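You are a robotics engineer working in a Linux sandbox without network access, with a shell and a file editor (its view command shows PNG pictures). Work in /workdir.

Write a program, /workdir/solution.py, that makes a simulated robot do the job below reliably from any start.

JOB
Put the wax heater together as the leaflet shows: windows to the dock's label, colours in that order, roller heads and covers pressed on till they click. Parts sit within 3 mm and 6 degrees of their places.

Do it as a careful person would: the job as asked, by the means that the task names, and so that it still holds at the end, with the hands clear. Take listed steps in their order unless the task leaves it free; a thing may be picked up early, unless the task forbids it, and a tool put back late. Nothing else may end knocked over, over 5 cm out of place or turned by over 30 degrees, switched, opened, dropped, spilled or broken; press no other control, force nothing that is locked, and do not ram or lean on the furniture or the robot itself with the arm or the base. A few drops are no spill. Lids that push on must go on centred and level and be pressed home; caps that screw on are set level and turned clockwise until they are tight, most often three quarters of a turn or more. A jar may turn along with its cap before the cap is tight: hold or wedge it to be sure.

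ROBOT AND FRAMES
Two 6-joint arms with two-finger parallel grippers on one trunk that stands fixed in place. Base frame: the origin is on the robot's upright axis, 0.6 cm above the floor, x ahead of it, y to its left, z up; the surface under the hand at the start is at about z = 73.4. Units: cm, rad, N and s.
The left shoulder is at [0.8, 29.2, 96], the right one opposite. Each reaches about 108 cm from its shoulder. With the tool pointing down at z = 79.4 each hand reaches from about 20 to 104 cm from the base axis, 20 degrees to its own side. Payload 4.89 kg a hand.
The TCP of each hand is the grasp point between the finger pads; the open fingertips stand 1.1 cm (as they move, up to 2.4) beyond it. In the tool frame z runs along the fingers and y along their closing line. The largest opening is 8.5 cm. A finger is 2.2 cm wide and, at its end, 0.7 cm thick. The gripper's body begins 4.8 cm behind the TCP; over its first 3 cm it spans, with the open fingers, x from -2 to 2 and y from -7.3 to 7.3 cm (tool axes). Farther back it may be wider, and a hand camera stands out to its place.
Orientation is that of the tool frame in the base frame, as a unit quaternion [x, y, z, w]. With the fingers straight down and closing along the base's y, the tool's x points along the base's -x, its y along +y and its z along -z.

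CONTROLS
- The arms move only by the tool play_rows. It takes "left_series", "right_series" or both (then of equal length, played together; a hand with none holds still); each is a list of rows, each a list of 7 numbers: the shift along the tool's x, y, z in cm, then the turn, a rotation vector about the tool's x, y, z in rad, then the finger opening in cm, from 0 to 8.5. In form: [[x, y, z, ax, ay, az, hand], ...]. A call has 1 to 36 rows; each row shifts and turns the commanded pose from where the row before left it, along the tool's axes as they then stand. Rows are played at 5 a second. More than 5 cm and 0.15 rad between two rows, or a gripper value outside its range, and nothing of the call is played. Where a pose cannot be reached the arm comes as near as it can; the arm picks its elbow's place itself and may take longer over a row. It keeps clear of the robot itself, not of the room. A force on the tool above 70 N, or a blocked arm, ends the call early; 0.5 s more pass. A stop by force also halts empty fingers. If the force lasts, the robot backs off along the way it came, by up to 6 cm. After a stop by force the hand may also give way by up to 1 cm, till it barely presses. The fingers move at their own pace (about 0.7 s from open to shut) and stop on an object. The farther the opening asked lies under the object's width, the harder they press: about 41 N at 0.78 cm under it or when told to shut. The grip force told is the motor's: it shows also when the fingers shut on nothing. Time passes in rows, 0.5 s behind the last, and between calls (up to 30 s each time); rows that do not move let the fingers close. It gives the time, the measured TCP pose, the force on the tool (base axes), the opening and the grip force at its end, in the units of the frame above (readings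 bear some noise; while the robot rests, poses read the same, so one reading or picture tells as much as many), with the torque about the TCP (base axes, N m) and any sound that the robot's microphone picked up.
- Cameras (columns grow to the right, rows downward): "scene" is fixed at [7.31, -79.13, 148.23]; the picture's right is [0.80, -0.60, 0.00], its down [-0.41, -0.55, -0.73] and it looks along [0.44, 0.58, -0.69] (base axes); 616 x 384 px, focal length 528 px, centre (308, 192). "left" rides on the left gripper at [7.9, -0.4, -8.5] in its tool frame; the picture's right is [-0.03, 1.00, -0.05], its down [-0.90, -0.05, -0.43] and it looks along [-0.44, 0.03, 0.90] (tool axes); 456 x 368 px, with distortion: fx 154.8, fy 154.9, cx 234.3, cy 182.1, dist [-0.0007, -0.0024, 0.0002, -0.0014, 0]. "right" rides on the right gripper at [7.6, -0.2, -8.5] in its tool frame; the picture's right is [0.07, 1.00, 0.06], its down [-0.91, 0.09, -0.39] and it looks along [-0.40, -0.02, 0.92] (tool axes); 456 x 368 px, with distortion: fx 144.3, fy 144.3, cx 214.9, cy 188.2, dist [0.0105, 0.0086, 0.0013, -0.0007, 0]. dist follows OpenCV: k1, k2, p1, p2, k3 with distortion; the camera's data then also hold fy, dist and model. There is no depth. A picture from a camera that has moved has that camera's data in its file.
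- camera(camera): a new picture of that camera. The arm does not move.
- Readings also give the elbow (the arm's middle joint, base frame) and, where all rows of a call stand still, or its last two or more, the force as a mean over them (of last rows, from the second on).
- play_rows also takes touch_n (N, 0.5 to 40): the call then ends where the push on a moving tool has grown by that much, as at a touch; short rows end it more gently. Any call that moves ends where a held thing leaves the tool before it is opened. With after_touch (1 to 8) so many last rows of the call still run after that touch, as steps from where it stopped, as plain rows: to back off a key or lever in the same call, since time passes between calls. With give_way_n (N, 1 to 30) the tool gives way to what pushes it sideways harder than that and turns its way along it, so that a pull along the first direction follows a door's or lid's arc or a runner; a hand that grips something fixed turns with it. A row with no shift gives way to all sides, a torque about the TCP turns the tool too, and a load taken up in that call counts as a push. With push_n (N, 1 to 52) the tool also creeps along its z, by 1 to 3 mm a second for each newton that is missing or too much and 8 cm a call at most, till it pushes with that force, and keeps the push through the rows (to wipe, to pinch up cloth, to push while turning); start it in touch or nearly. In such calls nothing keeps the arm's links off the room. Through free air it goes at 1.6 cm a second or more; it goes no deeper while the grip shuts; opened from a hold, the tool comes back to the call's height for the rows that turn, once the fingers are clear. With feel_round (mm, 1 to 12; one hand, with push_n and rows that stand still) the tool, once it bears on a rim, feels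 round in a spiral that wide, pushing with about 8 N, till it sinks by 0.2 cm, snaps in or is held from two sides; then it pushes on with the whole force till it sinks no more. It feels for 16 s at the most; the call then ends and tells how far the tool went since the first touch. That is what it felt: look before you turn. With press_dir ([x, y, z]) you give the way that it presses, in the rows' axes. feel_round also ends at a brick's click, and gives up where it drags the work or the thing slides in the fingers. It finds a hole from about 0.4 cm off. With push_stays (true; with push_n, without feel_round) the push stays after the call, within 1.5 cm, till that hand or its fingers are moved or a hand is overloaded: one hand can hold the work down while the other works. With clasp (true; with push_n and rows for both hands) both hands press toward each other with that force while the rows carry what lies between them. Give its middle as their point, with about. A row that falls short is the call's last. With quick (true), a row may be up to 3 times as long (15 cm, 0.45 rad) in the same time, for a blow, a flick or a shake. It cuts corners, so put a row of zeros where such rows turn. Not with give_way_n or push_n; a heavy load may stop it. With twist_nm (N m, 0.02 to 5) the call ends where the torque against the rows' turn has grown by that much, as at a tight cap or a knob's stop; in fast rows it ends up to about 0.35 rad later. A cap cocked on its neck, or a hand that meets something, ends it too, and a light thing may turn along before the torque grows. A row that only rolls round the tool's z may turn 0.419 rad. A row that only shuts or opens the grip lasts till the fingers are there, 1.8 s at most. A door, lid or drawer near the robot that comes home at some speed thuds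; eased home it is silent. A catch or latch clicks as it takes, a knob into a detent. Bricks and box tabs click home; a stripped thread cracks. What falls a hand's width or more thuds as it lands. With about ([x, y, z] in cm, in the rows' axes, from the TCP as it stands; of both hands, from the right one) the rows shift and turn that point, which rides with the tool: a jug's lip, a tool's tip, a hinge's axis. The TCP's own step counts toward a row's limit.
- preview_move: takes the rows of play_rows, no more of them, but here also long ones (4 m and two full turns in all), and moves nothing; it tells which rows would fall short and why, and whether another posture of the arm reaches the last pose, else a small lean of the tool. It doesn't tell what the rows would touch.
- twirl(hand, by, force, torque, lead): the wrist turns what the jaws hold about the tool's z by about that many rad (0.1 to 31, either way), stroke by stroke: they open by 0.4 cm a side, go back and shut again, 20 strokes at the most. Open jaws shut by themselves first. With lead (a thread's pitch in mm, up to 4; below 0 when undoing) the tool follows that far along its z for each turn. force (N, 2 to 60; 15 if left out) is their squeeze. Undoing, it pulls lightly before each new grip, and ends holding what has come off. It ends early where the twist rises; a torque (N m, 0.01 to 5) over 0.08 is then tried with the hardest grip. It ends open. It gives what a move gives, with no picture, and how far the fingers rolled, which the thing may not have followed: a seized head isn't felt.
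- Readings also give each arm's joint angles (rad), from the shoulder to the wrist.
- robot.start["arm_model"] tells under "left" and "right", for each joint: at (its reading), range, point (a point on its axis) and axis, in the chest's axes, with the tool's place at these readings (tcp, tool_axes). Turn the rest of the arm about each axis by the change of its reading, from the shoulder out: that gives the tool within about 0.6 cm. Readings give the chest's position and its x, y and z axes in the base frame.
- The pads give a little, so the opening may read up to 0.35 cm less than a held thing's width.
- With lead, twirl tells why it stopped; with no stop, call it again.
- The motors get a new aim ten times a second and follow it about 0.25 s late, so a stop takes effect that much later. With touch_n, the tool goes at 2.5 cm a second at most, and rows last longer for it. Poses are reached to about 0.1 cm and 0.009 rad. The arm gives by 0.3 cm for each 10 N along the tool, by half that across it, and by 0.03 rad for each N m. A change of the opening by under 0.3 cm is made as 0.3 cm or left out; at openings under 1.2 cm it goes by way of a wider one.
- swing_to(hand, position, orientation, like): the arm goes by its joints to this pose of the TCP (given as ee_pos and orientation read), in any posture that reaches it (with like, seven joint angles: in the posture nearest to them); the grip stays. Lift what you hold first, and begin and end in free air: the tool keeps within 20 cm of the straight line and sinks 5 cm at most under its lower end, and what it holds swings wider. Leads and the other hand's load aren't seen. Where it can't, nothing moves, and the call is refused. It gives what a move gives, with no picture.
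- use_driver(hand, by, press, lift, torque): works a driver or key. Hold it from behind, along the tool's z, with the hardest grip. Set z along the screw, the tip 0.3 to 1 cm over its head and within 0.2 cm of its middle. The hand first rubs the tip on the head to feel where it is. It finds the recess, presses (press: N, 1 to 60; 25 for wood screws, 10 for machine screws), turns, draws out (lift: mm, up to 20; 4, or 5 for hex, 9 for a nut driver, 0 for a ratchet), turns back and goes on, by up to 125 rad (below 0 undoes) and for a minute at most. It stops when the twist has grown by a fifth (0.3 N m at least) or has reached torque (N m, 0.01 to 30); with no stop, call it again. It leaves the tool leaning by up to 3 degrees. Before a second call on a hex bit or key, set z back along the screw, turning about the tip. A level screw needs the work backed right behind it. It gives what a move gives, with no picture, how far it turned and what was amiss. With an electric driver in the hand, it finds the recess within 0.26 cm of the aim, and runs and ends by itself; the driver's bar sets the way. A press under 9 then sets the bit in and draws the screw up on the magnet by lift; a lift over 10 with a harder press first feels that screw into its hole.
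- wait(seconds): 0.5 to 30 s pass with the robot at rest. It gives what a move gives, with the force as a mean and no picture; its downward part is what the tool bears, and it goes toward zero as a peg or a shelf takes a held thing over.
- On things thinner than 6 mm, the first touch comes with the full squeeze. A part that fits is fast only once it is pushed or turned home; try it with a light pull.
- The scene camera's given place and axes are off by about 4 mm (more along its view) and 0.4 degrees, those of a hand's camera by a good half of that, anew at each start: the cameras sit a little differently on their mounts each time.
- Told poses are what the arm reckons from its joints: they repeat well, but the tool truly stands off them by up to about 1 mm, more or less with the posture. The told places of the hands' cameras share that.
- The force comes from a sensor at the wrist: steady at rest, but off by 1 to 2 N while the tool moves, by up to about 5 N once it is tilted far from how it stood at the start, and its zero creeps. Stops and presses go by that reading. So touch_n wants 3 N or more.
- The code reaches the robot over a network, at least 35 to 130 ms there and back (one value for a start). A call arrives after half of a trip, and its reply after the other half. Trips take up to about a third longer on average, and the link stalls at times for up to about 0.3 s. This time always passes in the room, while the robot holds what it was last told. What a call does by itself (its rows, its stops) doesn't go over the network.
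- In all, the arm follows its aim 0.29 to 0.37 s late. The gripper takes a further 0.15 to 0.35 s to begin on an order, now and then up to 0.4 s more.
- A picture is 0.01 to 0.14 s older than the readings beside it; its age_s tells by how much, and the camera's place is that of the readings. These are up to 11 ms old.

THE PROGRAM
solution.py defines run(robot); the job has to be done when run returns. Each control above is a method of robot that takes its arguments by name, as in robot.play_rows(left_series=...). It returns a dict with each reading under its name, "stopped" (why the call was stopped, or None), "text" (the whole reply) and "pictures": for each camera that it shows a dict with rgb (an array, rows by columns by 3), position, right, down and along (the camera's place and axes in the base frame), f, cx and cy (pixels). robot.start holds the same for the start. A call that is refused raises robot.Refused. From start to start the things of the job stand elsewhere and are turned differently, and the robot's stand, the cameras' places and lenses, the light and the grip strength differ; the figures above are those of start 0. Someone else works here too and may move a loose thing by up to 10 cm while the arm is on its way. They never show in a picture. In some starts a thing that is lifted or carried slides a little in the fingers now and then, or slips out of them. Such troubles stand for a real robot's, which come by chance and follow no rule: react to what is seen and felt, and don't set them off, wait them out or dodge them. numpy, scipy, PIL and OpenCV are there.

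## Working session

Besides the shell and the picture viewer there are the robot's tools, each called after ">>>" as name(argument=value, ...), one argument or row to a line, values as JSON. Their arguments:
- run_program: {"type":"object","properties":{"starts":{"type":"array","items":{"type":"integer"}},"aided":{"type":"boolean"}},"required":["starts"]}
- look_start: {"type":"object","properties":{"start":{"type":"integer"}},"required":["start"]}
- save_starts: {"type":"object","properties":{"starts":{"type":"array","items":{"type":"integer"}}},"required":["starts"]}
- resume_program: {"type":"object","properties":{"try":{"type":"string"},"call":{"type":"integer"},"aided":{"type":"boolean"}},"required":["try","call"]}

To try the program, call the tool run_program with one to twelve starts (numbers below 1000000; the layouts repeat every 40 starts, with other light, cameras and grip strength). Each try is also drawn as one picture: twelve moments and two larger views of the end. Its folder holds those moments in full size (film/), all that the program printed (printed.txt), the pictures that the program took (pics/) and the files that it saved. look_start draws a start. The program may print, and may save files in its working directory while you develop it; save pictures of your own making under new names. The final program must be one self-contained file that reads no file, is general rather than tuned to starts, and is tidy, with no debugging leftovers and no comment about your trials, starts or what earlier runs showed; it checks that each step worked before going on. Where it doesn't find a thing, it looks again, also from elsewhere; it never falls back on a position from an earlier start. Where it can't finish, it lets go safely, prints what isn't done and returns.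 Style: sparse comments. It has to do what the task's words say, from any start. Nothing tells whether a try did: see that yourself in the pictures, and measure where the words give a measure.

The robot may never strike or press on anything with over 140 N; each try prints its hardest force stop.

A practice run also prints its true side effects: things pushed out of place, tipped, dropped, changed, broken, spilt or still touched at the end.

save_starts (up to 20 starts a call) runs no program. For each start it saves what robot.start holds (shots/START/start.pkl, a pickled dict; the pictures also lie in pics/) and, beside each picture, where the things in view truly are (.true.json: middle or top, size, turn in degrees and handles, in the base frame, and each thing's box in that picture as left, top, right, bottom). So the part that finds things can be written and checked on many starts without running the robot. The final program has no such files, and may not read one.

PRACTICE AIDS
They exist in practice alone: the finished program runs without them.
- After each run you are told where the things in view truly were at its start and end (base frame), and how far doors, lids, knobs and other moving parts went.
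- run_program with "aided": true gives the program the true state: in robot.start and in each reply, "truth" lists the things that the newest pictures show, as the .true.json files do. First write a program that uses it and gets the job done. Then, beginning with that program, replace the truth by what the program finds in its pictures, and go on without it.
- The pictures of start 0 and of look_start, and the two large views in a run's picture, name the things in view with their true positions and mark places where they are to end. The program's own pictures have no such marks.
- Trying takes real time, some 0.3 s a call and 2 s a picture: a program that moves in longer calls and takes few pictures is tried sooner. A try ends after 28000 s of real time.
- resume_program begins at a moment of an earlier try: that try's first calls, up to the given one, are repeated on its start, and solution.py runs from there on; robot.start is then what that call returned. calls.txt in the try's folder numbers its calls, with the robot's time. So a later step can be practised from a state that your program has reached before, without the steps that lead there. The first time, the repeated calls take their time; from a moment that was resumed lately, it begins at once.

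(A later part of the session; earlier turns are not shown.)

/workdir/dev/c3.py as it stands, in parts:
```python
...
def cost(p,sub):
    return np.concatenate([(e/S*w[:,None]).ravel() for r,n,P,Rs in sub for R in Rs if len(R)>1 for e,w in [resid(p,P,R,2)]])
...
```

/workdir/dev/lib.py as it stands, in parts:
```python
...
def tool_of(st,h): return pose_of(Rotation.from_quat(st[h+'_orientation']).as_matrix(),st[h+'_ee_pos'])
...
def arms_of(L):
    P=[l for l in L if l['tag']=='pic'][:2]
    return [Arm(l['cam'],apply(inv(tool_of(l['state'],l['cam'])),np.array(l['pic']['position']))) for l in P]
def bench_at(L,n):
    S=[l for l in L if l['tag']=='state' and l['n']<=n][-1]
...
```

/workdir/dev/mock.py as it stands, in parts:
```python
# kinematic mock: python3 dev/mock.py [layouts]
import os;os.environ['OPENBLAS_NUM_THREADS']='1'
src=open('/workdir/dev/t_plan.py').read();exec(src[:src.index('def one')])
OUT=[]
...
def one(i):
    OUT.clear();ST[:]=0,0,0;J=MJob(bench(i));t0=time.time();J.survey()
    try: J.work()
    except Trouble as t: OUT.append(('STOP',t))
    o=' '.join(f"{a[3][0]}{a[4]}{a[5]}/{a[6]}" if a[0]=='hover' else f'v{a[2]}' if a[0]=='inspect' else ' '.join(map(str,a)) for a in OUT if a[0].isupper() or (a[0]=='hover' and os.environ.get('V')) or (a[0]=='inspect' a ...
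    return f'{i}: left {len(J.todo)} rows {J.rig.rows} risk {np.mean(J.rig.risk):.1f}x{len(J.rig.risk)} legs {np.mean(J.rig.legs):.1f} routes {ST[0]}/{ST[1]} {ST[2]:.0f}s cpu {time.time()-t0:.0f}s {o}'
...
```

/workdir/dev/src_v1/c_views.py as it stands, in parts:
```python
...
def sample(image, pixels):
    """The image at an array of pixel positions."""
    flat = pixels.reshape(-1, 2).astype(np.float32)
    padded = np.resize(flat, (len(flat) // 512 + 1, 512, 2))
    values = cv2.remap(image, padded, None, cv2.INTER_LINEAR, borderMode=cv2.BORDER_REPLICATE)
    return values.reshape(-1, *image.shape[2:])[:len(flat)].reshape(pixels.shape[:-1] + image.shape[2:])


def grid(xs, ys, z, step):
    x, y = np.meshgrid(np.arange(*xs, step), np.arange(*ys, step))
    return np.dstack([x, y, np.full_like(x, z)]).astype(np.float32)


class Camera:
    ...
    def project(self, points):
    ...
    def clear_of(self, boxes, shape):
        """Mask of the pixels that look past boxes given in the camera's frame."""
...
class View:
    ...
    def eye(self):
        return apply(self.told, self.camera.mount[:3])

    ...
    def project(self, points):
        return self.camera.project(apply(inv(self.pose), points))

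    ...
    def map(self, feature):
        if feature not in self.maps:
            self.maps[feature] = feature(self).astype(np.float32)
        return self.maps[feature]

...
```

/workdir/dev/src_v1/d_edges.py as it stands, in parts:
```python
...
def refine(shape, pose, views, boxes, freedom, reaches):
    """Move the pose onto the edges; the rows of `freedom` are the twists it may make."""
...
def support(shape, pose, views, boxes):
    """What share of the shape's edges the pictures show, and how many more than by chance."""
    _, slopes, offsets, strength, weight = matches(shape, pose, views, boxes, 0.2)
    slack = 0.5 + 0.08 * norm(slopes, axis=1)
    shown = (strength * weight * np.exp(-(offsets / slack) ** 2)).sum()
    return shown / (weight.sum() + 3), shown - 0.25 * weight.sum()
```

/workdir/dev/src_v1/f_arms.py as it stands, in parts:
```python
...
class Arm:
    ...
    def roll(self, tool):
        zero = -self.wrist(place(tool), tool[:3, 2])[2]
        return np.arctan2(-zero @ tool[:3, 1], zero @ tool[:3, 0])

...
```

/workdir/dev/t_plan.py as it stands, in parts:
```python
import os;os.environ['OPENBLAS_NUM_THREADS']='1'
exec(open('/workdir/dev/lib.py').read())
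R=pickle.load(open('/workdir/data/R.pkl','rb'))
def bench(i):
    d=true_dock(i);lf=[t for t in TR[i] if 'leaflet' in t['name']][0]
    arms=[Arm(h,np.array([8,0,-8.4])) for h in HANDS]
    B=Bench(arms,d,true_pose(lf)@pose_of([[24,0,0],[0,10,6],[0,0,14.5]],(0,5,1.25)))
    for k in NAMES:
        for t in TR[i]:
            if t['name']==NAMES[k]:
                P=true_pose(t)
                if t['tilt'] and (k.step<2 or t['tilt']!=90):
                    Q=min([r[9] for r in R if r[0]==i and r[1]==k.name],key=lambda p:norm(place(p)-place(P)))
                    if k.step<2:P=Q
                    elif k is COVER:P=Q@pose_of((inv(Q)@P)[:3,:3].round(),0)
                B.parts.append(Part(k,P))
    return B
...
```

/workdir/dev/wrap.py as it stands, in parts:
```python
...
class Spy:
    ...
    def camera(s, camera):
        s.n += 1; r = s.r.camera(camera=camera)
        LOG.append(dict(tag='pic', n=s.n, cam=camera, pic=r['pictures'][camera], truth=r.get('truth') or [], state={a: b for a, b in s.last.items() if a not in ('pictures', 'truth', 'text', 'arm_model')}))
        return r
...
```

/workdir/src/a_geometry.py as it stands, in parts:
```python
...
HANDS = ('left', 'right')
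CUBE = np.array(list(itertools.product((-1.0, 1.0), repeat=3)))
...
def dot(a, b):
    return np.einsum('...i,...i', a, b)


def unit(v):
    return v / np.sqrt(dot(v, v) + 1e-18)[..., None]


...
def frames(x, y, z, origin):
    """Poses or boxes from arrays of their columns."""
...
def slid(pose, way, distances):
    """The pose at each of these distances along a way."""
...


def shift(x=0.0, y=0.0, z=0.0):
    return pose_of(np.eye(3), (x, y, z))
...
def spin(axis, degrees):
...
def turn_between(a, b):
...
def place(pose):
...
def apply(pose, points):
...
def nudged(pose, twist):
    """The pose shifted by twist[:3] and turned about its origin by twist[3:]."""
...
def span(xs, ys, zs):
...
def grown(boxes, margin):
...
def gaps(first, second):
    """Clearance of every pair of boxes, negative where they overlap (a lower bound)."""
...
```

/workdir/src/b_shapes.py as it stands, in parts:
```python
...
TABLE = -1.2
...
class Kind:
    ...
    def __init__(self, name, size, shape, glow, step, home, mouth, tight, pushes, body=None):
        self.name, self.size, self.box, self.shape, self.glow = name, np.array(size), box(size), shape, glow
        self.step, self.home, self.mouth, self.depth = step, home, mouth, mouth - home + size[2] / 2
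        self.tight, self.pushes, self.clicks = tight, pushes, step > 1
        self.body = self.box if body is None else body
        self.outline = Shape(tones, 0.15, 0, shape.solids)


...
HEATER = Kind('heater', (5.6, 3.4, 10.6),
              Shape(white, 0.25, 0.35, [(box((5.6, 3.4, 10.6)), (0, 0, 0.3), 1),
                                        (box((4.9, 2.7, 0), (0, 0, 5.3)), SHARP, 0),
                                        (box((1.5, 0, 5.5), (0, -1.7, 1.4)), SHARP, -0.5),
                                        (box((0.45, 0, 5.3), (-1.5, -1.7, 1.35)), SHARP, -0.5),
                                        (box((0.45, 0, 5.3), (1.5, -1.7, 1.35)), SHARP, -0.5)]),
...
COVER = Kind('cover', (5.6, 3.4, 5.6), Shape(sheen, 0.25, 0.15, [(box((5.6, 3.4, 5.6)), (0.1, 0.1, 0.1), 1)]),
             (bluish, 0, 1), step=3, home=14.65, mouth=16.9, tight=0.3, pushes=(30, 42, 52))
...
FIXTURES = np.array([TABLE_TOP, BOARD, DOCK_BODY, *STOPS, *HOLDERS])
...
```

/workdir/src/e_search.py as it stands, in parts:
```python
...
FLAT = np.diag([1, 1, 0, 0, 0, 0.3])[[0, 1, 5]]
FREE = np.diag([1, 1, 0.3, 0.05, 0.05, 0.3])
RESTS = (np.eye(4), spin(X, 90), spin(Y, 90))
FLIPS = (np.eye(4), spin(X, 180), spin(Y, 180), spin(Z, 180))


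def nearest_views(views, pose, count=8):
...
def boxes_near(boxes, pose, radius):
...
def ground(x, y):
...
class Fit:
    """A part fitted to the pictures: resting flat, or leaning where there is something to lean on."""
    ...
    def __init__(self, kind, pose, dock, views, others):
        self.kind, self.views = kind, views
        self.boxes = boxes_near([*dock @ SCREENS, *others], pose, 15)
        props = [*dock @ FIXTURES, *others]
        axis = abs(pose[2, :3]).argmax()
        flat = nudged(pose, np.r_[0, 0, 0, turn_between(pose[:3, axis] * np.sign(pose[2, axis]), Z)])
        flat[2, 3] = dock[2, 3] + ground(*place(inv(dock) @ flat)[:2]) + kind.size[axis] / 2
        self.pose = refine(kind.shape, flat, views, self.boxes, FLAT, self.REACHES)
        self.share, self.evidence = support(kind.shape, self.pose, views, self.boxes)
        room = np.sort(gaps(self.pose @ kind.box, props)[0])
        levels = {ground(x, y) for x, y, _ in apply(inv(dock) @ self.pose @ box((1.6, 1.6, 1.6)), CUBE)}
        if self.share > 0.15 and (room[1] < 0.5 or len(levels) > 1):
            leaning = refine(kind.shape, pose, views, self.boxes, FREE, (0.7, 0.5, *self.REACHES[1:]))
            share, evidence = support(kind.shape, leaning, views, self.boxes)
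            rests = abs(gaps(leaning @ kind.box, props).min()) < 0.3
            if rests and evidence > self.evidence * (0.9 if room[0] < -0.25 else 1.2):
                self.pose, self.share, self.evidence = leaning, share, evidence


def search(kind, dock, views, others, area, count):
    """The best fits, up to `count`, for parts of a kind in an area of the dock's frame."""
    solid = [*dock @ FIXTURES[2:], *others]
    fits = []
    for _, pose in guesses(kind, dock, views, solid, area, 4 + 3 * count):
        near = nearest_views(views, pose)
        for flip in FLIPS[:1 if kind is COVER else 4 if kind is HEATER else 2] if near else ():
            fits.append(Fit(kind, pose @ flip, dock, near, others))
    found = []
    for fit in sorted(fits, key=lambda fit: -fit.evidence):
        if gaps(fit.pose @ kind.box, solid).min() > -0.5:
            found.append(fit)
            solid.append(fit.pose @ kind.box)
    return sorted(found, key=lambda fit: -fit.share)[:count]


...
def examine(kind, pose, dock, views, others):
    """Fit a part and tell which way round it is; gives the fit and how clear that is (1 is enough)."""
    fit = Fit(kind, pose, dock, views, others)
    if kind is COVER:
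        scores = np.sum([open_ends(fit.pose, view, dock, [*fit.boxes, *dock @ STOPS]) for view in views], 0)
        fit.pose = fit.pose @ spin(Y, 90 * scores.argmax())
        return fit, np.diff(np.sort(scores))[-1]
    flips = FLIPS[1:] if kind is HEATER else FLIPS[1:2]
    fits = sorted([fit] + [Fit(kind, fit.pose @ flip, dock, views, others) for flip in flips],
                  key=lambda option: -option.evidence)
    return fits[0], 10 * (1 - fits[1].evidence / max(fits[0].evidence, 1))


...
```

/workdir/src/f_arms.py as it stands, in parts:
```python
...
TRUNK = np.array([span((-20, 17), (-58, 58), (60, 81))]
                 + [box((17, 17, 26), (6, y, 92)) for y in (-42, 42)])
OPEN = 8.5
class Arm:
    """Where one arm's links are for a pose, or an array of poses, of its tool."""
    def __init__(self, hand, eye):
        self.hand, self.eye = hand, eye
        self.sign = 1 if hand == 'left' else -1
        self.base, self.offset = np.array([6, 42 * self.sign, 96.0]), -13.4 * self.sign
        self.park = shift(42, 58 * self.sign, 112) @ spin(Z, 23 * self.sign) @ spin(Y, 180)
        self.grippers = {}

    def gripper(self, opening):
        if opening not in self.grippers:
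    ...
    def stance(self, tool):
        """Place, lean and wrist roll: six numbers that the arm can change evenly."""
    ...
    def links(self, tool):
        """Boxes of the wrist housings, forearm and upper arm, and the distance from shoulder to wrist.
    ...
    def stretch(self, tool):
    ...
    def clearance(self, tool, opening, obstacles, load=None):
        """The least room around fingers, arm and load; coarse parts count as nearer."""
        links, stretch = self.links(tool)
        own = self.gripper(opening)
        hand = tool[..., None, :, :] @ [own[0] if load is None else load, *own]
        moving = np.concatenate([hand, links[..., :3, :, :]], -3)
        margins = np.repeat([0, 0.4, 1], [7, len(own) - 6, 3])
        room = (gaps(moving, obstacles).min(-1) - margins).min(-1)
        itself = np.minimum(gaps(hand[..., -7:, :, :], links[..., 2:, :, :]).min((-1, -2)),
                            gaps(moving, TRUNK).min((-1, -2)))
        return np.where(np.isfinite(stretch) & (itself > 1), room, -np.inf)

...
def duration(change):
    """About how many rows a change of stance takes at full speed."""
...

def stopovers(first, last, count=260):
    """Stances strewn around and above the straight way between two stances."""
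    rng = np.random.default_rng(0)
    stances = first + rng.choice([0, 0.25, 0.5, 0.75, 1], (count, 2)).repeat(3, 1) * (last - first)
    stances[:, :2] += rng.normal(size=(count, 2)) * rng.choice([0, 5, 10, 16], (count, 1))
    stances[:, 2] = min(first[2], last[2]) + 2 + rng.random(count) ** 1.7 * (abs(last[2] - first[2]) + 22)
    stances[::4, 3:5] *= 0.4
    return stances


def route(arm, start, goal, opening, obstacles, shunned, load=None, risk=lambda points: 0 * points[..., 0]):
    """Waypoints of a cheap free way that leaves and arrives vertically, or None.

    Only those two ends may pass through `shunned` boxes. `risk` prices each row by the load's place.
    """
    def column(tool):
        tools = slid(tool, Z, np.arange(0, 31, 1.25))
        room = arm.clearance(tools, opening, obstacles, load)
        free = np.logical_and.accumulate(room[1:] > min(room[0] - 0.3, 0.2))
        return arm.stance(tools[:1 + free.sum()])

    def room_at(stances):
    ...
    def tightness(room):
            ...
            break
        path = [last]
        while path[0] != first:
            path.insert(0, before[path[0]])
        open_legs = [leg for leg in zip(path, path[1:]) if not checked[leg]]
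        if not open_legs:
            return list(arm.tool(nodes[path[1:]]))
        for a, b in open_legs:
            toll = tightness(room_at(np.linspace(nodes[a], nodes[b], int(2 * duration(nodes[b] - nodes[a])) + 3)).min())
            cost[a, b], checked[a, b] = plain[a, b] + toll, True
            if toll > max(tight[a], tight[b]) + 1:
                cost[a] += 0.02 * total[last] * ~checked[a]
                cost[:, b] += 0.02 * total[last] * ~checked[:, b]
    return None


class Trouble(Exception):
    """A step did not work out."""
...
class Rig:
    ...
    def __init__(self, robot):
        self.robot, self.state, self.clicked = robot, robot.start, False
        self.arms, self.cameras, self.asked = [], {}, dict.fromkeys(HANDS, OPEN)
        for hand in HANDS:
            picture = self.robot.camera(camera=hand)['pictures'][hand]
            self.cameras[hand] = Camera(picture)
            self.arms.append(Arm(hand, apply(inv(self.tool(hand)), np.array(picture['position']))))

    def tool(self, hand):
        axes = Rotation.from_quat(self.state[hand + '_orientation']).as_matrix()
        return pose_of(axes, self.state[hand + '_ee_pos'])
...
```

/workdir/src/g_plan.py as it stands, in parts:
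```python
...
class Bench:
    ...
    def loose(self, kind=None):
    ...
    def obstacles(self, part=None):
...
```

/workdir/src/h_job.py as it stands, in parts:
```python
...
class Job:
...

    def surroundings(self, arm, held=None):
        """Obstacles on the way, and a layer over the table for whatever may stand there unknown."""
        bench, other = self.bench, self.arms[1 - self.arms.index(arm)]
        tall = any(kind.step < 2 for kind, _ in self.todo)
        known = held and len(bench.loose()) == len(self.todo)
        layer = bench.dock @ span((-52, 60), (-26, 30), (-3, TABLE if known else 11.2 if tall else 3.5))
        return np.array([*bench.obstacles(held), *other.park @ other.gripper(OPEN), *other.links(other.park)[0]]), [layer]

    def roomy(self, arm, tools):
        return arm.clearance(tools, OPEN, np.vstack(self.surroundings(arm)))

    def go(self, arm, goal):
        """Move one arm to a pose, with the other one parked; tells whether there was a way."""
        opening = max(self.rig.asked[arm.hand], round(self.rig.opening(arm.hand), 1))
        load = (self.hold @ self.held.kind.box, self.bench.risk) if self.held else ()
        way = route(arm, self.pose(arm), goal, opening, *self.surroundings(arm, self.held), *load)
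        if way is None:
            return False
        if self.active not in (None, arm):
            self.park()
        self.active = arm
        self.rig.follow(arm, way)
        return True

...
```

```bash
cd /workdir && cat > /tmp/t.py <<'E'
import sys
__name__='x';exec(open('dev/mock.py').read())
import inspect as I
r0=route
def route(arm,s,g,op,O,S,*l):
    t=time.time();w=r0(arm,s,g,op,O,S,*l)
    if w is None:
        def col(T):
            Ts=slid(T,Z,np.arange(0,31,2.5));return ' '.join(f'{a:.1f}' for a in arm.clearance(Ts,op,np.vstack([O,S]),*l[:1])).replace('-inf','x')+(' R' if np.isinf(arm.stretch(Ts)).any() else '')
        print(I.stack()[1][3],I.stack()[2][3],arm.hand,f'{time.time()-t:.1f}s',arm.stance(s).round(1),arm.stance(g).round(1),'\n    ',col(s),'|',col(g))
    return w
for i in sys.argv[1:]: print(one(int(i)))
E
python3 /tmp/t.py 8 3 | cut -c1-200
```

```text
go look_from right 1.0s [60.4 -1.7 94.8 -0.1 -0.9 -2.4] [58.  -5.4 91.2  0.6  0.   0.8] 
     2.2 3.1 3.8 3.4 3.4 x x x x x x x x R | 2.3 4.7 4.7 4.7 4.7 4.7 4.7 5.3 7.5 8.1 10.6 12.8 12.8
go look_from right 0.9s [60.4 -1.7 94.8 -0.1 -0.9 -2.4] [56.7 -8.1 90.9  0.4 -0.3  1. ] 
     2.2 3.1 3.8 3.4 3.4 x x x x x x x x R | 3.0 4.8 4.8 4.8 4.8 4.8 4.9 5.1 6.4 8.9 9.0 9.0 9.0
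go look_from right 0.9s [60.4 -1.7 94.8 -0.1 -0.9 -2.4] [ 54.9 -10.6  91.3   0.2  -0.5   1.3] 
     2.2 3.1 3.8 3.4 3.4 x x x x x x x x R | 2.3 4.8 4.9 4.9 4.9 4.9 4.9 5.4 x x x x x
go park right 0.7s [20.8  6.7 89.1  0.7  0.5 -2.7] [ 42.  -58.  112.    0.   -0.   -0.4] 
     2.8 3.1 3.1 3.1 3.1 3.1 3.1 3.1 3.1 3.1 3.1 3.1 3.1 | 8.8 11.3 13.8 16.3 18.8 20.7 22.9 25.4 27.9 28.1 28.2 28.3 28.3
go park right 0.7s [20.8  6.7 89.1  0.7  0.5 -2.7] [ 42.  -58.  112.    0.   -0.   -0.4] 
     2.8 3.1 3.1 3.1 3.1 3.1 3.1 3.1 3.1 3.1 3.1 3.1 3.1 | 8.8 11.3 13.8 16.3 18.8 20.7 22.9 25.4 27.9 28.1 28.2 28.3 28.3
go park right 0.7s [20.8  6.7 89.1  0.7  0.5 -2.7] [ 42.  -58.  112.    0.   -0.   -0.4] 
     2.8 3.1 3.1 3.1 3.1 3.1 3.1 3.1 3.1 3.1 3.1 3.1 3.1 | 8.8 11.3 13.8 16.3 18.8 20.7 22.9 25.4 27.9 28.1 28.2 28.3 28.3
8: left 10 rows 630 risk 1.8x70 legs 2.8 routes 57/6 8s cpu 18s MOVE roller head early MOVE cover early TROUBLE no free way to park an arm TROUBLE no free way to park an arm STOP no free way to park a
go take right 0.8s [ 43.7 -22.6  92.    0.2  -0.7  -2.6] [ 49.6 -33.6  88.1   0.    0.    0.7] 
     2.7 5.2 7.7 10.2 x x x x x x x x x | 0.3 2.8 5.3 7.8 10.3 11.6 11.6 11.6 11.6 11.6 13.3 15.0 15.4
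go take right 0.9s [ 43.7 -22.6  92.    0.2  -0.7  -2.6] [ 49.6 -33.6  88.1   0.    0.    0.7] 
     2.7 5.2 7.7 10.2 x x x x x x x x x | 0.3 2.8 5.3 7.8 10.3 11.6 11.6 11.6 11.6 11.6 13.3 15.0 15.4
go take left 0.9s [52.1 13.4 85.2  0.2  0.5 -2. ] [47.7 12.6 80.2  0.3  0.4  1.7] 
     3.4 3.3 3.6 4.5 5.4 6.5 8.3 9.6 9.6 9.6 9.7 9.7 9.7 | 0.3 2.8 5.2 5.9 5.9 6.6 6.6 7.3 7.9 9.4 9.5 9.5 9.5
go take left 1.0s [52.1 13.4 85.2  0.2  0.5 -2. ] [47.7 12.7 80.2  0.3  0.4  1.7] 
     3.4 3.3 3.6 4.5 5.4 6.5 8.3 9.6 9.6 9.6 9.7 9.7 9.7 | 0.3 2.8 5.2 5.9 5.9 6.5 6.5 7.3 7.9 9.4 9.6 9.6 9.6
go take left 0.9s [52.1 13.4 85.2  0.2  0.5 -2. ] [47.8 12.8 80.2  0.2  0.3  1.7] 
     3.4 3.3 3.6 4.5 5.4 6.5 8.3 9.6 9.6 9.6 9.7 9.7 9.7 | 0.2 2.7 5.2 5.5 5.9 6.1 6.1 7.6 7.9 9.3 11.8 12.3 12.3
go take left 0.9s [52.1 13.4 85.2  0.2  0.5 -2. ] [47.6 12.5 80.2  0.3  0.4  1.7] 
     3.4 3.3 3.6 4.5 5.4 6.5 8.3 9.6 9.6 9.6 9.7 9.7 9.7 | 0.3 2.8 5.2 6.0 6.0 6.7 6.7 7.3 8.0 9.4 9.4 9.4 9.4
go take left 0.9s [52.1 13.4 85.2  0.2  0.5 -2. ] [47.7 12.7 80.2  0.2  0.3  1.7] 
     3.4 3.3 3.6 4.5 5.4 6.5 8.3 9.6 9.6 9.6 9.7 9.7 9.7 | 0.2 2.7 5.2 5.6 5.9 6.2 6.2 7.6 8.0 9.3 11.8 12.2 12.2
go take left 0.9s [52.1 13.4 85.2  0.2  0.5 -2. ] [48.  13.  80.1  0.2  0.2  1.8] 
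     3.4 3.3 3.6 4.5 5.4 6.5 8.3 9.6 9.6 9.6 9.7 9.7 9.7 | 0.3 2.8 5.0 5.0 5.5 5.7 6.1 7.9 8.3 9.4 11.7 12.3 13.7
go take left 0.9s [52.1 13.4 85.2  0.2  0.5 -2. ] [47.9 12.9 80.1  0.2  0.2  1.8] 
     3.4 3.3 3.6 4.5 5.4 6.5 8.3 9.6 9.6 9.6 9.7 9.7 9.7 | 0.3 2.8 5.1 5.1 5.6 5.7 6.1 7.9 8.2 9.4 11.8 12.3 13.8
3: left 0 rows 1947 risk 2.2x422 legs 3.9 routes 135/9 20s cpu 37s MOVE roller head 0.25 MOVE roller head 0.25 MOVE cover 0.25
```

```bash
cd /workdir && python3 - <<'E'
p='/workdir/src/f_arms.py';s=open(p).read()
a=s.index("def stopovers(");b=s.index("def route(")
s=s[:a]+'''def stopovers(first, last, count=260):
    """Stances strewn around and above the straight way between two stances, many of them more upright."""
    rng = np.random.default_rng(0)
    stances = first + rng.choice([0, 0, 0.25, 0.5, 0.75, 1, 1], (count, 3)).repeat([3, 2, 1], 1) * (last - first)
    stances[:, :2] += rng.normal(size=(count, 2)) * rng.choice([0, 5, 10, 16], (count, 1))
    stances[:, 2] = min(first[2], last[2]) + 2 + rng.random(count) ** 1.7 * (abs(last[2] - first[2]) + 22)
    stances[::3, 3:5] = rng.normal(0, 0.15, stances[::3, 3:5].shape)
    return stances


def passing(nodes, stance):
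    """How closely, from 0 to 1, the leg between each two nodes passes a stance."""
    points = (nodes - stance) / (6, 6, 3, 0.3, 0.3, 0.8)
    inner = points @ points.T
    own = np.diag(inner)[:, None]
    length = own + own.T - 2 * inner + 1e-9
    share = np.clip((own - inner) / length, 0, 1)
    return np.exp(2 * share * (own - inner) - own - share ** 2 * length)


'''+s[b:]
a=s.index("            toll = tightness(room_at(np.linspace");b=s.index("    return None\n\n\nclass Trouble")
s=s[:a]+'''            stances = np.linspace(nodes[a], nodes[b], int(2 * duration(nodes[b] - nodes[a])) + 3)
            tolls = tightness(room_at(stances))
            cost[a, b], checked[a, b] = plain[a, b] + tolls.max(), True
            if tolls.max() > max(tight[a], tight[b]) + 3:
                cost += 0.15 * total[last] * ~checked * passing(nodes, stances[tolls == tolls.max()].mean(0))
'''+s[b:]
open(p,'w').write(s)
E
python3 /tmp/t.py 8 3 6 | cut -c1-200
```

```text
8: left 0 rows 1766 risk 2.3x385 legs 3.3 routes 118/0 6s cpu 22s MOVE roller head early MOVE cover early
3: left 0 rows 1850 risk 2.1x392 legs 3.6 routes 119/0 6s cpu 18s MOVE roller head 0.25 MOVE cover 0.25
take take left 0.1s [ 43.4 -50.3  76.7   0.6  -0.5   2.9] [ 51.6 -17.4  99.4   0.8   0.   -0.8] 
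     -2.6 -2.7 -2.7 -2.7 -2.7 -2.6 -2.3 -1.9 -1.6 -1.8 -2.7 -3.7 -3.5 | 2.0 3.9 2.7 3.9 2.6 2.8 2.9 3.1 3.3 3.6 3.5 3.3 3.0
take take left 0.0s [ 43.9 -50.7  76.7   0.6  -0.5   2.9] [ 51.6 -17.4  98.7   0.8   0.   -0.8] 
     -2.1 -2.5 -2.5 -2.5 -2.5 -2.3 -2.0 -1.6 -1.3 -2.1 -3.2 -4.2 -3.9 | 2.0 3.9 3.4 3.9 2.6 2.7 2.9 3.1 3.3 3.5 3.6 3.3 3.1
take take left 0.0s [ 43.1 -50.   76.8   0.7  -0.6   2.9] [ 51.5 -17.4  99.8   0.7   0.   -0.8] 
     -1.6 -3.1 -3.5 -3.5 -3.5 -3.5 -3.4 -3.2 -2.9 -2.6 -2.2 -1.9 -1.6 | 2.0 2.9 3.0 3.2 3.3 3.5 3.7 3.9 4.0 3.9 3.7 3.5 3.2
take take left 0.0s [ 43.7 -50.5  77.    0.6  -0.5   2.9] [ 51.3 -17.4  99.    0.8   0.   -0.8] 
     -2.5 -2.6 -2.6 -2.6 -2.6 -2.4 -2.0 -1.7 -1.4 -2.1 -3.2 -4.1 -3.6 | 2.0 3.9 3.1 3.9 2.6 2.7 2.9 3.1 3.3 3.5 3.5 3.3 3.1
take take left 0.0s [ 43.2 -50.1  77.    0.6  -0.5   2.9] [ 51.3 -17.4  99.7   0.8   0.   -0.8] 
     -2.8 -2.8 -2.8 -2.8 -2.8 -2.7 -2.4 -2.0 -1.7 -1.8 -2.7 -3.6 -3.2 | 2.0 3.9 3.9 3.9 2.6 2.8 2.9 3.1 3.3 3.6 3.5 3.2 3.0
take take left 0.0s [ 43.4 -50.2  77.1   0.7  -0.6   2.9] [ 51.3 -17.4  99.5   0.7   0.   -0.8] 
     -1.5 -3.2 -3.4 -3.4 -3.4 -3.4 -3.3 -3.0 -2.7 -2.4 -2.0 -2.1 -1.9 | 2.0 2.9 3.0 3.1 3.3 3.5 3.7 3.9 4.0 3.9 3.7 3.5 3.3
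take take left 0.0s [ 44.3 -51.1  77.    0.6  -0.5   2.9] [ 51.3 -17.4  98.2   0.8   0.   -0.8] 
     -2.0 -2.3 -2.3 -2.3 -2.3 -2.1 -1.7 -1.4 -1.6 -2.1 -3.7 -4.4 x R | 2.0 3.9 3.9 3.9 2.5 2.7 2.8 3.0 3.2 3.4 3.6 3.4 3.1
take take left 0.0s [ 43.5 -50.3  77.3   0.6  -0.5   2.9] [ 51.  -17.4  99.3   0.8   0.   -0.8] 
     -2.7 -2.7 -2.7 -2.7 -2.7 -2.5 -2.1 -1.8 -1.4 -2.1 -3.2 -3.9 -3.4 | 2.0 3.9 2.9 3.9 2.6 2.7 2.9 3.1 3.3 3.5 3.5 3.3 3.0
take take left 0.0s [ 43.6 -50.4  76.8   0.7  -0.6   2.9] [ 51.5 -17.4  99.1   0.7   0.   -0.8] 
     -1.1 -2.9 -3.3 -3.3 -3.3 -3.3 -3.3 -2.9 -2.6 -2.3 -1.9 -2.4 -2.3 | 2.0 2.9 3.0 3.1 3.3 3.5 3.7 3.9 4.0 4.0 3.7 3.5 3.3
take take left 0.0s [ 44.1 -50.9  77.3   0.6  -0.5   2.9] [ 51.  -17.4  98.5   0.8   0.   -0.8] 
     -2.4 -2.4 -2.4 -2.4 -2.4 -2.1 -1.8 -1.4 -1.6 -2.1 -3.7 -4.2 -3.8 | 2.0 3.9 3.7 3.9 2.5 2.7 2.8 3.0 3.2 3.4 3.6 3.3 3.1
take take left 0.0s [ 43.1 -50.   77.3   0.7  -0.6   2.9] [ 51.  -17.4  99.8   0.7   0.   -0.8] 
     -1.9 -3.4 -3.5 -3.5 -3.5 -3.5 -3.4 -3.1 -2.8 -2.5 -2.1 -1.8 -1.6 | 2.0 2.9 3.0 3.2 3.3 3.5 3.7 3.9 4.0 3.9 3.7 3.4 3.2
take take left 0.0s [ 42.9 -49.7  77.1   0.7  -0.6   2.9] [ 51.3 -17.4 100.2   0.7   0.   -0.8] 
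     -2.0 -3.3 -3.6 -3.6 -3.6 -3.6 -3.5 -3.3 -3.0 -2.7 -2.3 -2.0 -1.7 | 2.0 2.6 3.0 3.2 3.4 3.5 3.7 3.9 4.0 3.9 3.6 3.4 3.2
take take left 0.0s [ 43.7 -50.6  77.3   0.7  -0.6   2.9] [ 51.  -17.4  99.    0.7   0.   -0.8] 
     -1.2 -3.2 -3.2 -3.2 -3.2 -3.2 -3.1 -2.8 -2.5 -2.1 -2.3 -2.6 -2.4 | 2.0 2.9 3.0 3.1 3.3 3.4 3.6 3.8 4.0 4.0 3.7 3.5 3.3
6: left 0 rows 1982 risk 2.1x443 legs 3.8 routes 127/13 6s cpu 25s MOVE cover early MOVE cover early MOVE roller head 0.25
```

```bash
cd /workdir && python3 - <<'E'
p='/workdir/src/f_arms.py';s=open(p).read()
s=s.replace('''        self.grippers = {}

''','''        self.grippers, self.robot = {}, TRUNK

    def mind(self, other):
        """Keep clear of the other arm where it is parked."""
        self.robot = np.array([*TRUNK, *grown([*other.park @ other.gripper(OPEN), *other.links(other.park)[0]], 1)])

''')
s=s.replace("gaps(moving, TRUNK)","gaps(moving, self.robot)")
s=s.replace('''np.array(picture['position']))))
''','''np.array(picture['position']))))
        for arm, other in itertools.permutations(self.arms):
            arm.mind(other)
''')
open(p,'w').write(s)
p='/workdir/src/h_job.py';s=open(p).read()
a=s.index("    def surroundings(");b=s.index("    def roomy(")
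s=s[:a]+'''    def surroundings(self, held=None):
        """Obstacles on the way, and a layer over the table for whatever may stand there unknown."""
        tall = any(kind.step < 2 for kind, _ in self.todo)
        known = held and len(self.bench.loose()) == len(self.todo)
        layer = span((-52, 60), (-26, 30), (-3, TABLE if known else 11.2 if tall else 3.5))
        return self.bench.obstacles(held), [self.bench.dock @ layer]

'''+s[b:]
s=s.replace("self.surroundings(arm)","self.surroundings()").replace("self.surroundings(arm, ","self.surroundings(")
open(p,'w').write(s)
p='/workdir/dev/t_plan.py';s=open(p).read()
s=s.replace("for h in HANDS]\n","for h in HANDS];arms[0].mind(arms[1]);arms[1].mind(arms[0])\n");open(p,'w').write(s)
p='/workdir/dev/lib.py';s=open(p).read()
s=s.replace("    return [Arm(l['cam'],apply(inv(tool_of(l['state'],l['cam'])),np.array(l['pic']['position']))) for l in P]\n","    A=[Arm(l['cam'],apply(inv(tool_of(l['state'],l['cam'])),np.array(l['pic']['position']))) for l in P];A[0].mind(A[1]);A[1].mind(A[0]);return A\n");open(p,'w').write(s)
E
time timeout 570 python3 dev/mock.py | sed 's/left 0 //;s/roller //g'
```

```text
0: rows 1514 risk 2.6x305 legs 3.8 routes 104/0 4s cpu 10s 
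1: rows 1973 risk 2.3x425 legs 3.8 routes 128/0 5s cpu 23s MOVE head early MOVE head 0.25 MOVE head 0.25
2: rows 2111 risk 2.1x451 legs 3.5 routes 144/0 6s cpu 31s MOVE cover 0.25 MOVE yellow cartridge -0.1 MOVE pink cartridge 0.25 MOVE head 0.25
3: rows 1850 risk 2.1x392 legs 3.6 routes 119/0 5s cpu 18s MOVE head 0.25 MOVE cover 0.25
4: rows 1981 risk 1.8x459 legs 3.6 routes 120/0 4s cpu 17s MOVE cover early MOVE green cartridge 0.25
5: rows 1671 risk 2.0x322 legs 3.5 routes 111/0 4s cpu 14s MOVE head early
6: rows 1961 risk 2.1x440 legs 3.7 routes 127/0 5s cpu 24s MOVE cover early MOVE cover early MOVE head 0.25
7: rows 2051 risk 2.4x420 legs 3.6 routes 138/0 5s cpu 28s MOVE pink cartridge 0.25 MOVE head 0.25 MOVE cover 0.25 MOVE cover 0.25
8: rows 1760 risk 2.3x385 legs 3.3 routes 118/0 5s cpu 19s MOVE head early MOVE cover early
9: rows 1693 risk 2.0x370 legs 3.8 routes 113/0 4s cpu 15s MOVE head early
10: rows 1496 risk 2.7x320 legs 3.8 routes 109/0 3s cpu 13s MOVE cover 0.25
11: rows 2121 risk 2.0x491 legs 3.8 routes 132/0 5s cpu 21s MOVE yellow cartridge 0.25 MOVE head 0.25 MOVE cover 0.25
12: rows 1809 risk 2.2x397 legs 3.8 routes 117/0 5s cpu 15s MOVE head 0.25
13: rows 1919 risk 2.2x429 legs 3.9 routes 131/0 6s cpu 26s MOVE head early MOVE yellow cartridge 0.25 MOVE cover 0.25 MOVE cover 0.25
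14: rows 1869 risk 2.2x375 legs 3.4 routes 125/0 5s cpu 19s MOVE head 0.25 MOVE head 0.25
15: rows 1534 risk 2.3x323 legs 3.6 routes 104/0 3s cpu 9s 
16: rows 1988 risk 2.2x407 legs 3.8 routes 153/23 5s cpu 24s MOVE head early MOVE cover early MOVE cover early
17: rows 1907 risk 2.0x417 legs 3.6 routes 120/0 4s cpu 15s MOVE head early MOVE head 0.25
18: rows 1701 risk 2.0x362 legs 3.5 routes 115/0 4s cpu 25s MOVE cover early MOVE green cartridge 0.25
19: rows 1710 risk 2.6x315 legs 3.6 routes 119/0 4s cpu 17s MOVE head 0.25 MOVE head 0.25
20: rows 2071 risk 2.2x451 legs 3.5 routes 141/0 5s cpu 23s MOVE head early MOVE cover early MOVE heater 0.25 MOVE pink cartridge 0.25 MOVE head 0.25
21: rows 1602 risk 2.2x377 legs 3.6 routes 109/0 3s cpu 14s MOVE yellow cartridge 0.25
22: rows 1517 risk 1.7x386 legs 3.7 routes 109/0 4s cpu 12s MOVE head early
23: rows 1786 risk 2.1x396 legs 3.2 routes 117/0 5s cpu 15s MOVE yellow cartridge 0.25 MOVE head 0.25
24: rows 2199 risk 2.1x477 legs 3.7 routes 134/0 5s cpu 22s MOVE cover early MOVE pink cartridge 0.25 MOVE head 0.25 MOVE cover 0.25
25: rows 2021 risk 1.9x422 legs 3.9 routes 136/0 5s cpu 19s MOVE yellow cartridge 0.25 MOVE head 0.25 MOVE head 0.25 MOVE cover 0.25
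26: rows 1834 risk 2.1x441 legs 4.0 routes 114/0 4s cpu 14s MOVE cover 0.25
27: rows 1813 risk 1.8x383 legs 3.5 routes 112/0 4s cpu 14s MOVE yellow cartridge 0.25
28: rows 1755 risk 2.1x360 legs 3.4 routes 118/0 4s cpu 15s MOVE head 0.25 MOVE head 0.25
29: rows 1810 risk 1.8x427 legs 4.1 routes 116/0 5s cpu 17s MOVE head 0.25 MOVE cover 0.25
30: rows 2212 risk 2.2x467 legs 3.5 routes 143/0 6s cpu 23s MOVE heater 0.25 MOVE pink cartridge 0.25 MOVE head 0.25 MOVE head 0.25 MOVE cover 0.25
31: rows 1744 risk 2.2x408 legs 3.8 routes 116/0 4s cpu 15s MOVE head early MOVE head early
32: rows 2156 risk 2.2x458 legs 3.9 routes 141/0 5s cpu 24s MOVE head early MOVE cover early MOVE green cartridge 0.25 MOVE head 0.25 MOVE cover 0.25
33: rows 1924 risk 1.8x475 legs 3.9 routes 125/0 4s cpu 20s MOVE head early MOVE cover early MOVE cover 0.25
34: rows 1647 risk 1.9x363 legs 3.5 routes 111/0 4s cpu 12s MOVE head 0.25
35: rows 2030 risk 2.4x422 legs 3.4 routes 134/0 4s cpu 19s MOVE cover early MOVE yellow cartridge 0.25 MOVE head 0.25 MOVE head 0.25
36: rows 2002 risk 2.2x430 legs 3.7 routes 125/0 5s cpu 21s MOVE pink cartridge 0.25 MOVE head 0.25 MOVE cover 0.25
37: rows 1797 risk 2.1x337 legs 3.6 routes 112/0 3s cpu 12s MOVE cover early
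38: rows 1916 risk 1.8x412 legs 3.6 routes 123/0 4s cpu 16s MOVE head early MOVE head 0.25
39: rows 1732 risk 2.0x426 legs 3.9 routes 118/0 4s cpu 14s MOVE head early MOVE heater 0.25
real	6m5.529s
user	11m50.881s
sys	0m9.313s
```

```bash
cd /workdir && cat >> src/e_search.py <<'E'


# ---------------------------------------------------------------- parts that have tumbled

FACE_NORMALS = np.repeat(np.vstack([np.eye(3), -np.eye(3)]), 16, 0)
FACE_POINTS = np.array([sign * np.roll((1, u, v), axis) for sign in (1, -1) for axis in range(3)
                        for u, v in itertools.product((-0.85, -0.3, 0.3, 0.85), repeat=2)])


class Glow:
    """Where the pictures look like a kind of part, leaving out the things that are known to."""

    def __init__(self, kind, views, lookalikes):
        feature, low, high = kind.glow
        self.kind, self.images = kind, {}
        for view in views:
            free = view.clear & view.camera.clear_of(inv(view.pose) @ grown(lookalikes, 0.2), view.clear.shape)
            self.images[view] = np.where(free, np.clip((view.map(feature) - low) / (high - low), 0, 1), np.nan)

    def at(self, points):
        total, weights = 0, 0.5
        for view, image in self.images.items():
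            values = sample(image, view.project(points))
            weight = np.minimum(30 / norm(points - view.eye, axis=-1), 1) ** 4 * np.isfinite(values)
            total, weights = total + weight * np.sqrt(np.nan_to_num(values)), weights + weight
        return total / weights

    def spots(self, dock, area, count):
        """Points that look so from all sides."""
        points = apply(dock, np.array([grid(*area, z, 0.7) for z in np.arange(0.5, 20)])).astype(np.float32)
        volume = np.array([cv2.GaussianBlur(self.at(level), (0, 0), 1.2) for level in points])
        for _ in range(count):
            peak = points[np.unravel_index(volume.argmax(), volume.shape)]
            volume[norm((points - peak)[..., :2], axis=-1) < 5] = 0
            yield peak

    def cover(self, poses, views):
        """How much of the glow each pose accounts for, less the dark that it would light up."""
        points = (poses @ self.kind.box)[:, :3, :3] @ FACE_POINTS.T + poses[:, :3, 3:]
        points, normals = points.transpose(0, 2, 1), FACE_NORMALS @ poses[:, :3, :3].transpose(0, 2, 1)
        side, area = self.kind.shape.side, abs(FACE_NORMALS) @ (1 / self.kind.size)
        tone, total = side + (1 - side) * np.maximum(normals[..., 2], 0), 0
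        for view in views:
            gain = np.nan_to_num(tone * (sample(self.images[view], view.project(points)) - 0.3 * tone))
            total = total + gain * np.maximum(dot(normals, unit(view.eye - place(poses))[:, None]), 0)
        return 10 * total @ area / area.sum() / len(views)


def jittered(poses, rng, move, twist):
    turned = Rotation.from_rotvec(rng.normal(0, twist, (len(poses), 3))).as_matrix() @ poses[:, :3, :3]
    return frames(*turned.transpose(2, 0, 1), place(poses) + rng.normal(0, move, (len(poses), 3)))


def tumbled(glow, spot, dock, others):
    """The best fit for a part that lies near a spot at any angle, or None."""
    kind, rng = glow.kind, np.random.default_rng(0)
    views = nearest_views(glow.images, shift(*spot))
    props = boxes_near([*dock @ FIXTURES, *others], shift(*spot), 11)
    if len(views) < 2:
        return None

    def merit(poses, strictness):
        gap = gaps(poses @ kind.box, props).min(1)
        return glow.cover(poses, views[:6]) - strictness * np.maximum(abs(gap) - 0.2, 0)

    poses = jittered(np.tile(shift(*spot - Z), (1500, 1, 1)), rng, 0.6 + kind.size.max() / 10, 3)
    poses = poses[np.argsort(-merit(poses, 0.02))[:30]]
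    for scale in 0.8 ** np.arange(10):
        brood = np.vstack([poses, jittered(np.tile(poses, (15, 1, 1)), rng, 0.6 * scale, 0.25 * scale)])
        merits = merit(brood, 0.03 / scale).reshape(16, -1)
        poses = brood.reshape(16, -1, 4, 4)[merits.argmax(0), np.arange(len(poses))]
    distinct = []
    for pose in poses[np.argsort(-merits.max(0))]:
        corners = apply(pose @ kind.box, CUBE)[:, None]
        if all(norm(corners - apply(other @ kind.box, CUBE), axis=2).min(1).max() > 0.6 for other in distinct):
            distinct.append(pose)
    fits = [Fit(kind, pose @ flip, dock, views, others) for pose in distinct[:8] for flip in kind.flips]
    return max(fits, key=lambda fit: fit.evidence)
E
python3 - <<'E'
p='/workdir/src/e_search.py';s=open(p).read()
s=s.replace("FLIPS = (np.eye(4), spin(X, 180), spin(Y, 180), spin(Z, 180))\n","")
s=s.replace("for flip in FLIPS[:1 if kind is COVER else 4 if kind is HEATER else 2] if near else ():","for flip in kind.flips if near else ():")
s=s.replace("    flips = FLIPS[1:] if kind is HEATER else FLIPS[1:2]\n","").replace("for flip in flips]","for flip in kind.flips[1:]]")
a=s.index("        axis = abs(pose[2, :3]).argmax()");b=s.index("def search(")
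s=s[:a]+'''        axis = abs(pose[2, :3]).argmax()
        flat = nudged(pose, np.r_[0, 0, 0, turn_between(pose[:3, axis] * np.sign(pose[2, axis]), Z)])
        flat[2, 3] = dock[2, 3] + ground(*place(inv(dock) @ flat)[:2]) + kind.size[axis] / 2
        self.pose = refine(kind.shape, flat, views, self.boxes, FLAT, self.REACHES)
        self.share, self.evidence = support(kind.shape, self.pose, views, self.boxes)
        room = np.sort(gaps(self.pose @ kind.box, props)[0])
        levels = {ground(x, y) for x, y, _ in apply(inv(dock) @ self.pose @ kind.box, CUBE)}
        if abs(pose - flat)[2].max() > 0.05 or (self.share > 0.15 and (room[1] < 0.5 or len(levels) > 1)):
            leaning = refine(kind.shape, pose, views, self.boxes, FREE, (0.7, 0.5, *self.REACHES[1:]))
            share, evidence = support(kind.shape, leaning, views, self.boxes)
            rests = -0.3 - 0.3 * (kind.step in (1, 2)) < gaps(leaning @ kind.box, props).min() < 0.3
            if rests and evidence > self.evidence * (0.9 if room[0] < -0.25 else 1.2):
                self.pose, self.share, self.evidence = leaning, share, evidence


'''+s[b:]
open(p,'w').write(s)
p='/workdir/src/b_shapes.py';s=open(p).read()
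s=s.replace("        self.outline =","        self.flips = (np.eye(4), spin(X, 180), spin(Y, 180), spin(Z, 180))[:(4, 2, 2, 1)[step]]\n        self.outline =")
open(p,'w').write(s)
E
sed -n 46,72p runs/011_start15/notes.txt | cut -c1-100 | grep -v "survey [yg]"; grep -n "survey heater\|state" runs/013_start3/notes.txt | cut -c1-80; tail -12 runs/013_start8/notes.txt | cut -c1-100
```

```text
158 gripped pink cartridge 2.33 | true-est [-0.03 -0.07  0.04] yaw -0.9 tilt 0/0
159 HEARD ['heard: thud']
159 TROUBLE stopped in row 11 (right hand): the held thing left the tool; the commanded pose is now 
184 survey heater []
184 survey pink cartridge [(0.29)]
184 survey roller head [(0.75), (0.67), (0.66)]
184 survey cover [(0.57), (0.5), (0.48)]
210 survey heater []
210 survey pink cartridge [(0.2)]
210 survey roller head [(0.8), (0.69), (0.67)]
210 survey cover [(0.53), (0.51), (0.48)]
218 inspect yellow cartridge 4 0.64 0.84 | true-est [ 0.02 -0.07  0.05] yaw -0.5 tilt 0/0
221 hover yellow cartridge 0.64 right y 0 0 4.0 | true-est [ 0.02 -0.07  0.05] yaw -0.5 tilt 0/0
224 gripped yellow cartridge 2.28 | true-est [ 0.01 -0.05  0.04] yaw -0.4 tilt 0/0
227 carried yellow cartridge 2.28 | true-est [0.02 0.1  0.04] yaw -0.4 tilt 1/0
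227   over [ 0.03 -0.07  9.45] [0.2, 0.2, -0.6] 482.4 False 
228   mouth [ 0.05 -0.    7.63] [0.7, 0.8, 0.1] 485.8 False 
229   lower [0.04 0.01 7.63] [0.7, 0.1, 0.2] 487.0 False stopped in row 3 (right hand): the force
230   press [0.04 0.02 7.62] [-0.2, -0.6, 10.7] 488.7 False 
234 released yellow cartridge | true-est [ 0.05 -0.03  7.7 ] yaw -0.4 tilt 0/0
234 TROUBLE no part for this step is in sight
259 survey heater []
2:48 survey heater [(0.84), (0.75), (0.74)]
8:48 state 12
18:72 state 11
28:94 state 10
35:134 survey heater [(0.35)]
41:134 state 10
43:161 survey heater [(0.26)]
49:186 survey heater [(0.19)]
55:186 state 10
57:211 survey heater [(0.34)]
63:211 state 10
65:240 survey heater [(0.2)]
71:265 survey heater [(0.23)]
928 inspect cover 4 0.54 0.31 | true-est [ 0.08 -0.01  0.13] yaw -89.9 tilt 90/90
928 AIDED 3
930 hover cover 0.37 left x 0 0 6.2 | true-est [ 0.08 -0.01  0.13] yaw 0.1 tilt 90/90
933 gripped cover 5.6 | true-est [ 0.08 -0.05  0.13] yaw -0.1 tilt 90/90
935 carried cover 5.6 | true-est [ 0.05 -0.02  0.11] yaw -0.6 tilt 91/90
939 released cover | true-est [ 0.02 -0.02  0.13] yaw -0.4 tilt 90/90
939 state 2
947 inspect cover 4 0.56 0.09 | true-est [0.05 0.02 0.13] yaw 90.0 tilt 90/90
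947 AIDED 3
949 hover cover 0.35 left x 0 0 6.2 | true-est [0.05 0.02 0.13] yaw -0.0 tilt 90/90
952 gripped cover 5.6 | true-est [0.05 0.04 0.13] yaw -0.0 tilt 90/90
953 TROUBLE stopped in row 7 (left hand): the held thing left the tool; the commanded pose is now th
```

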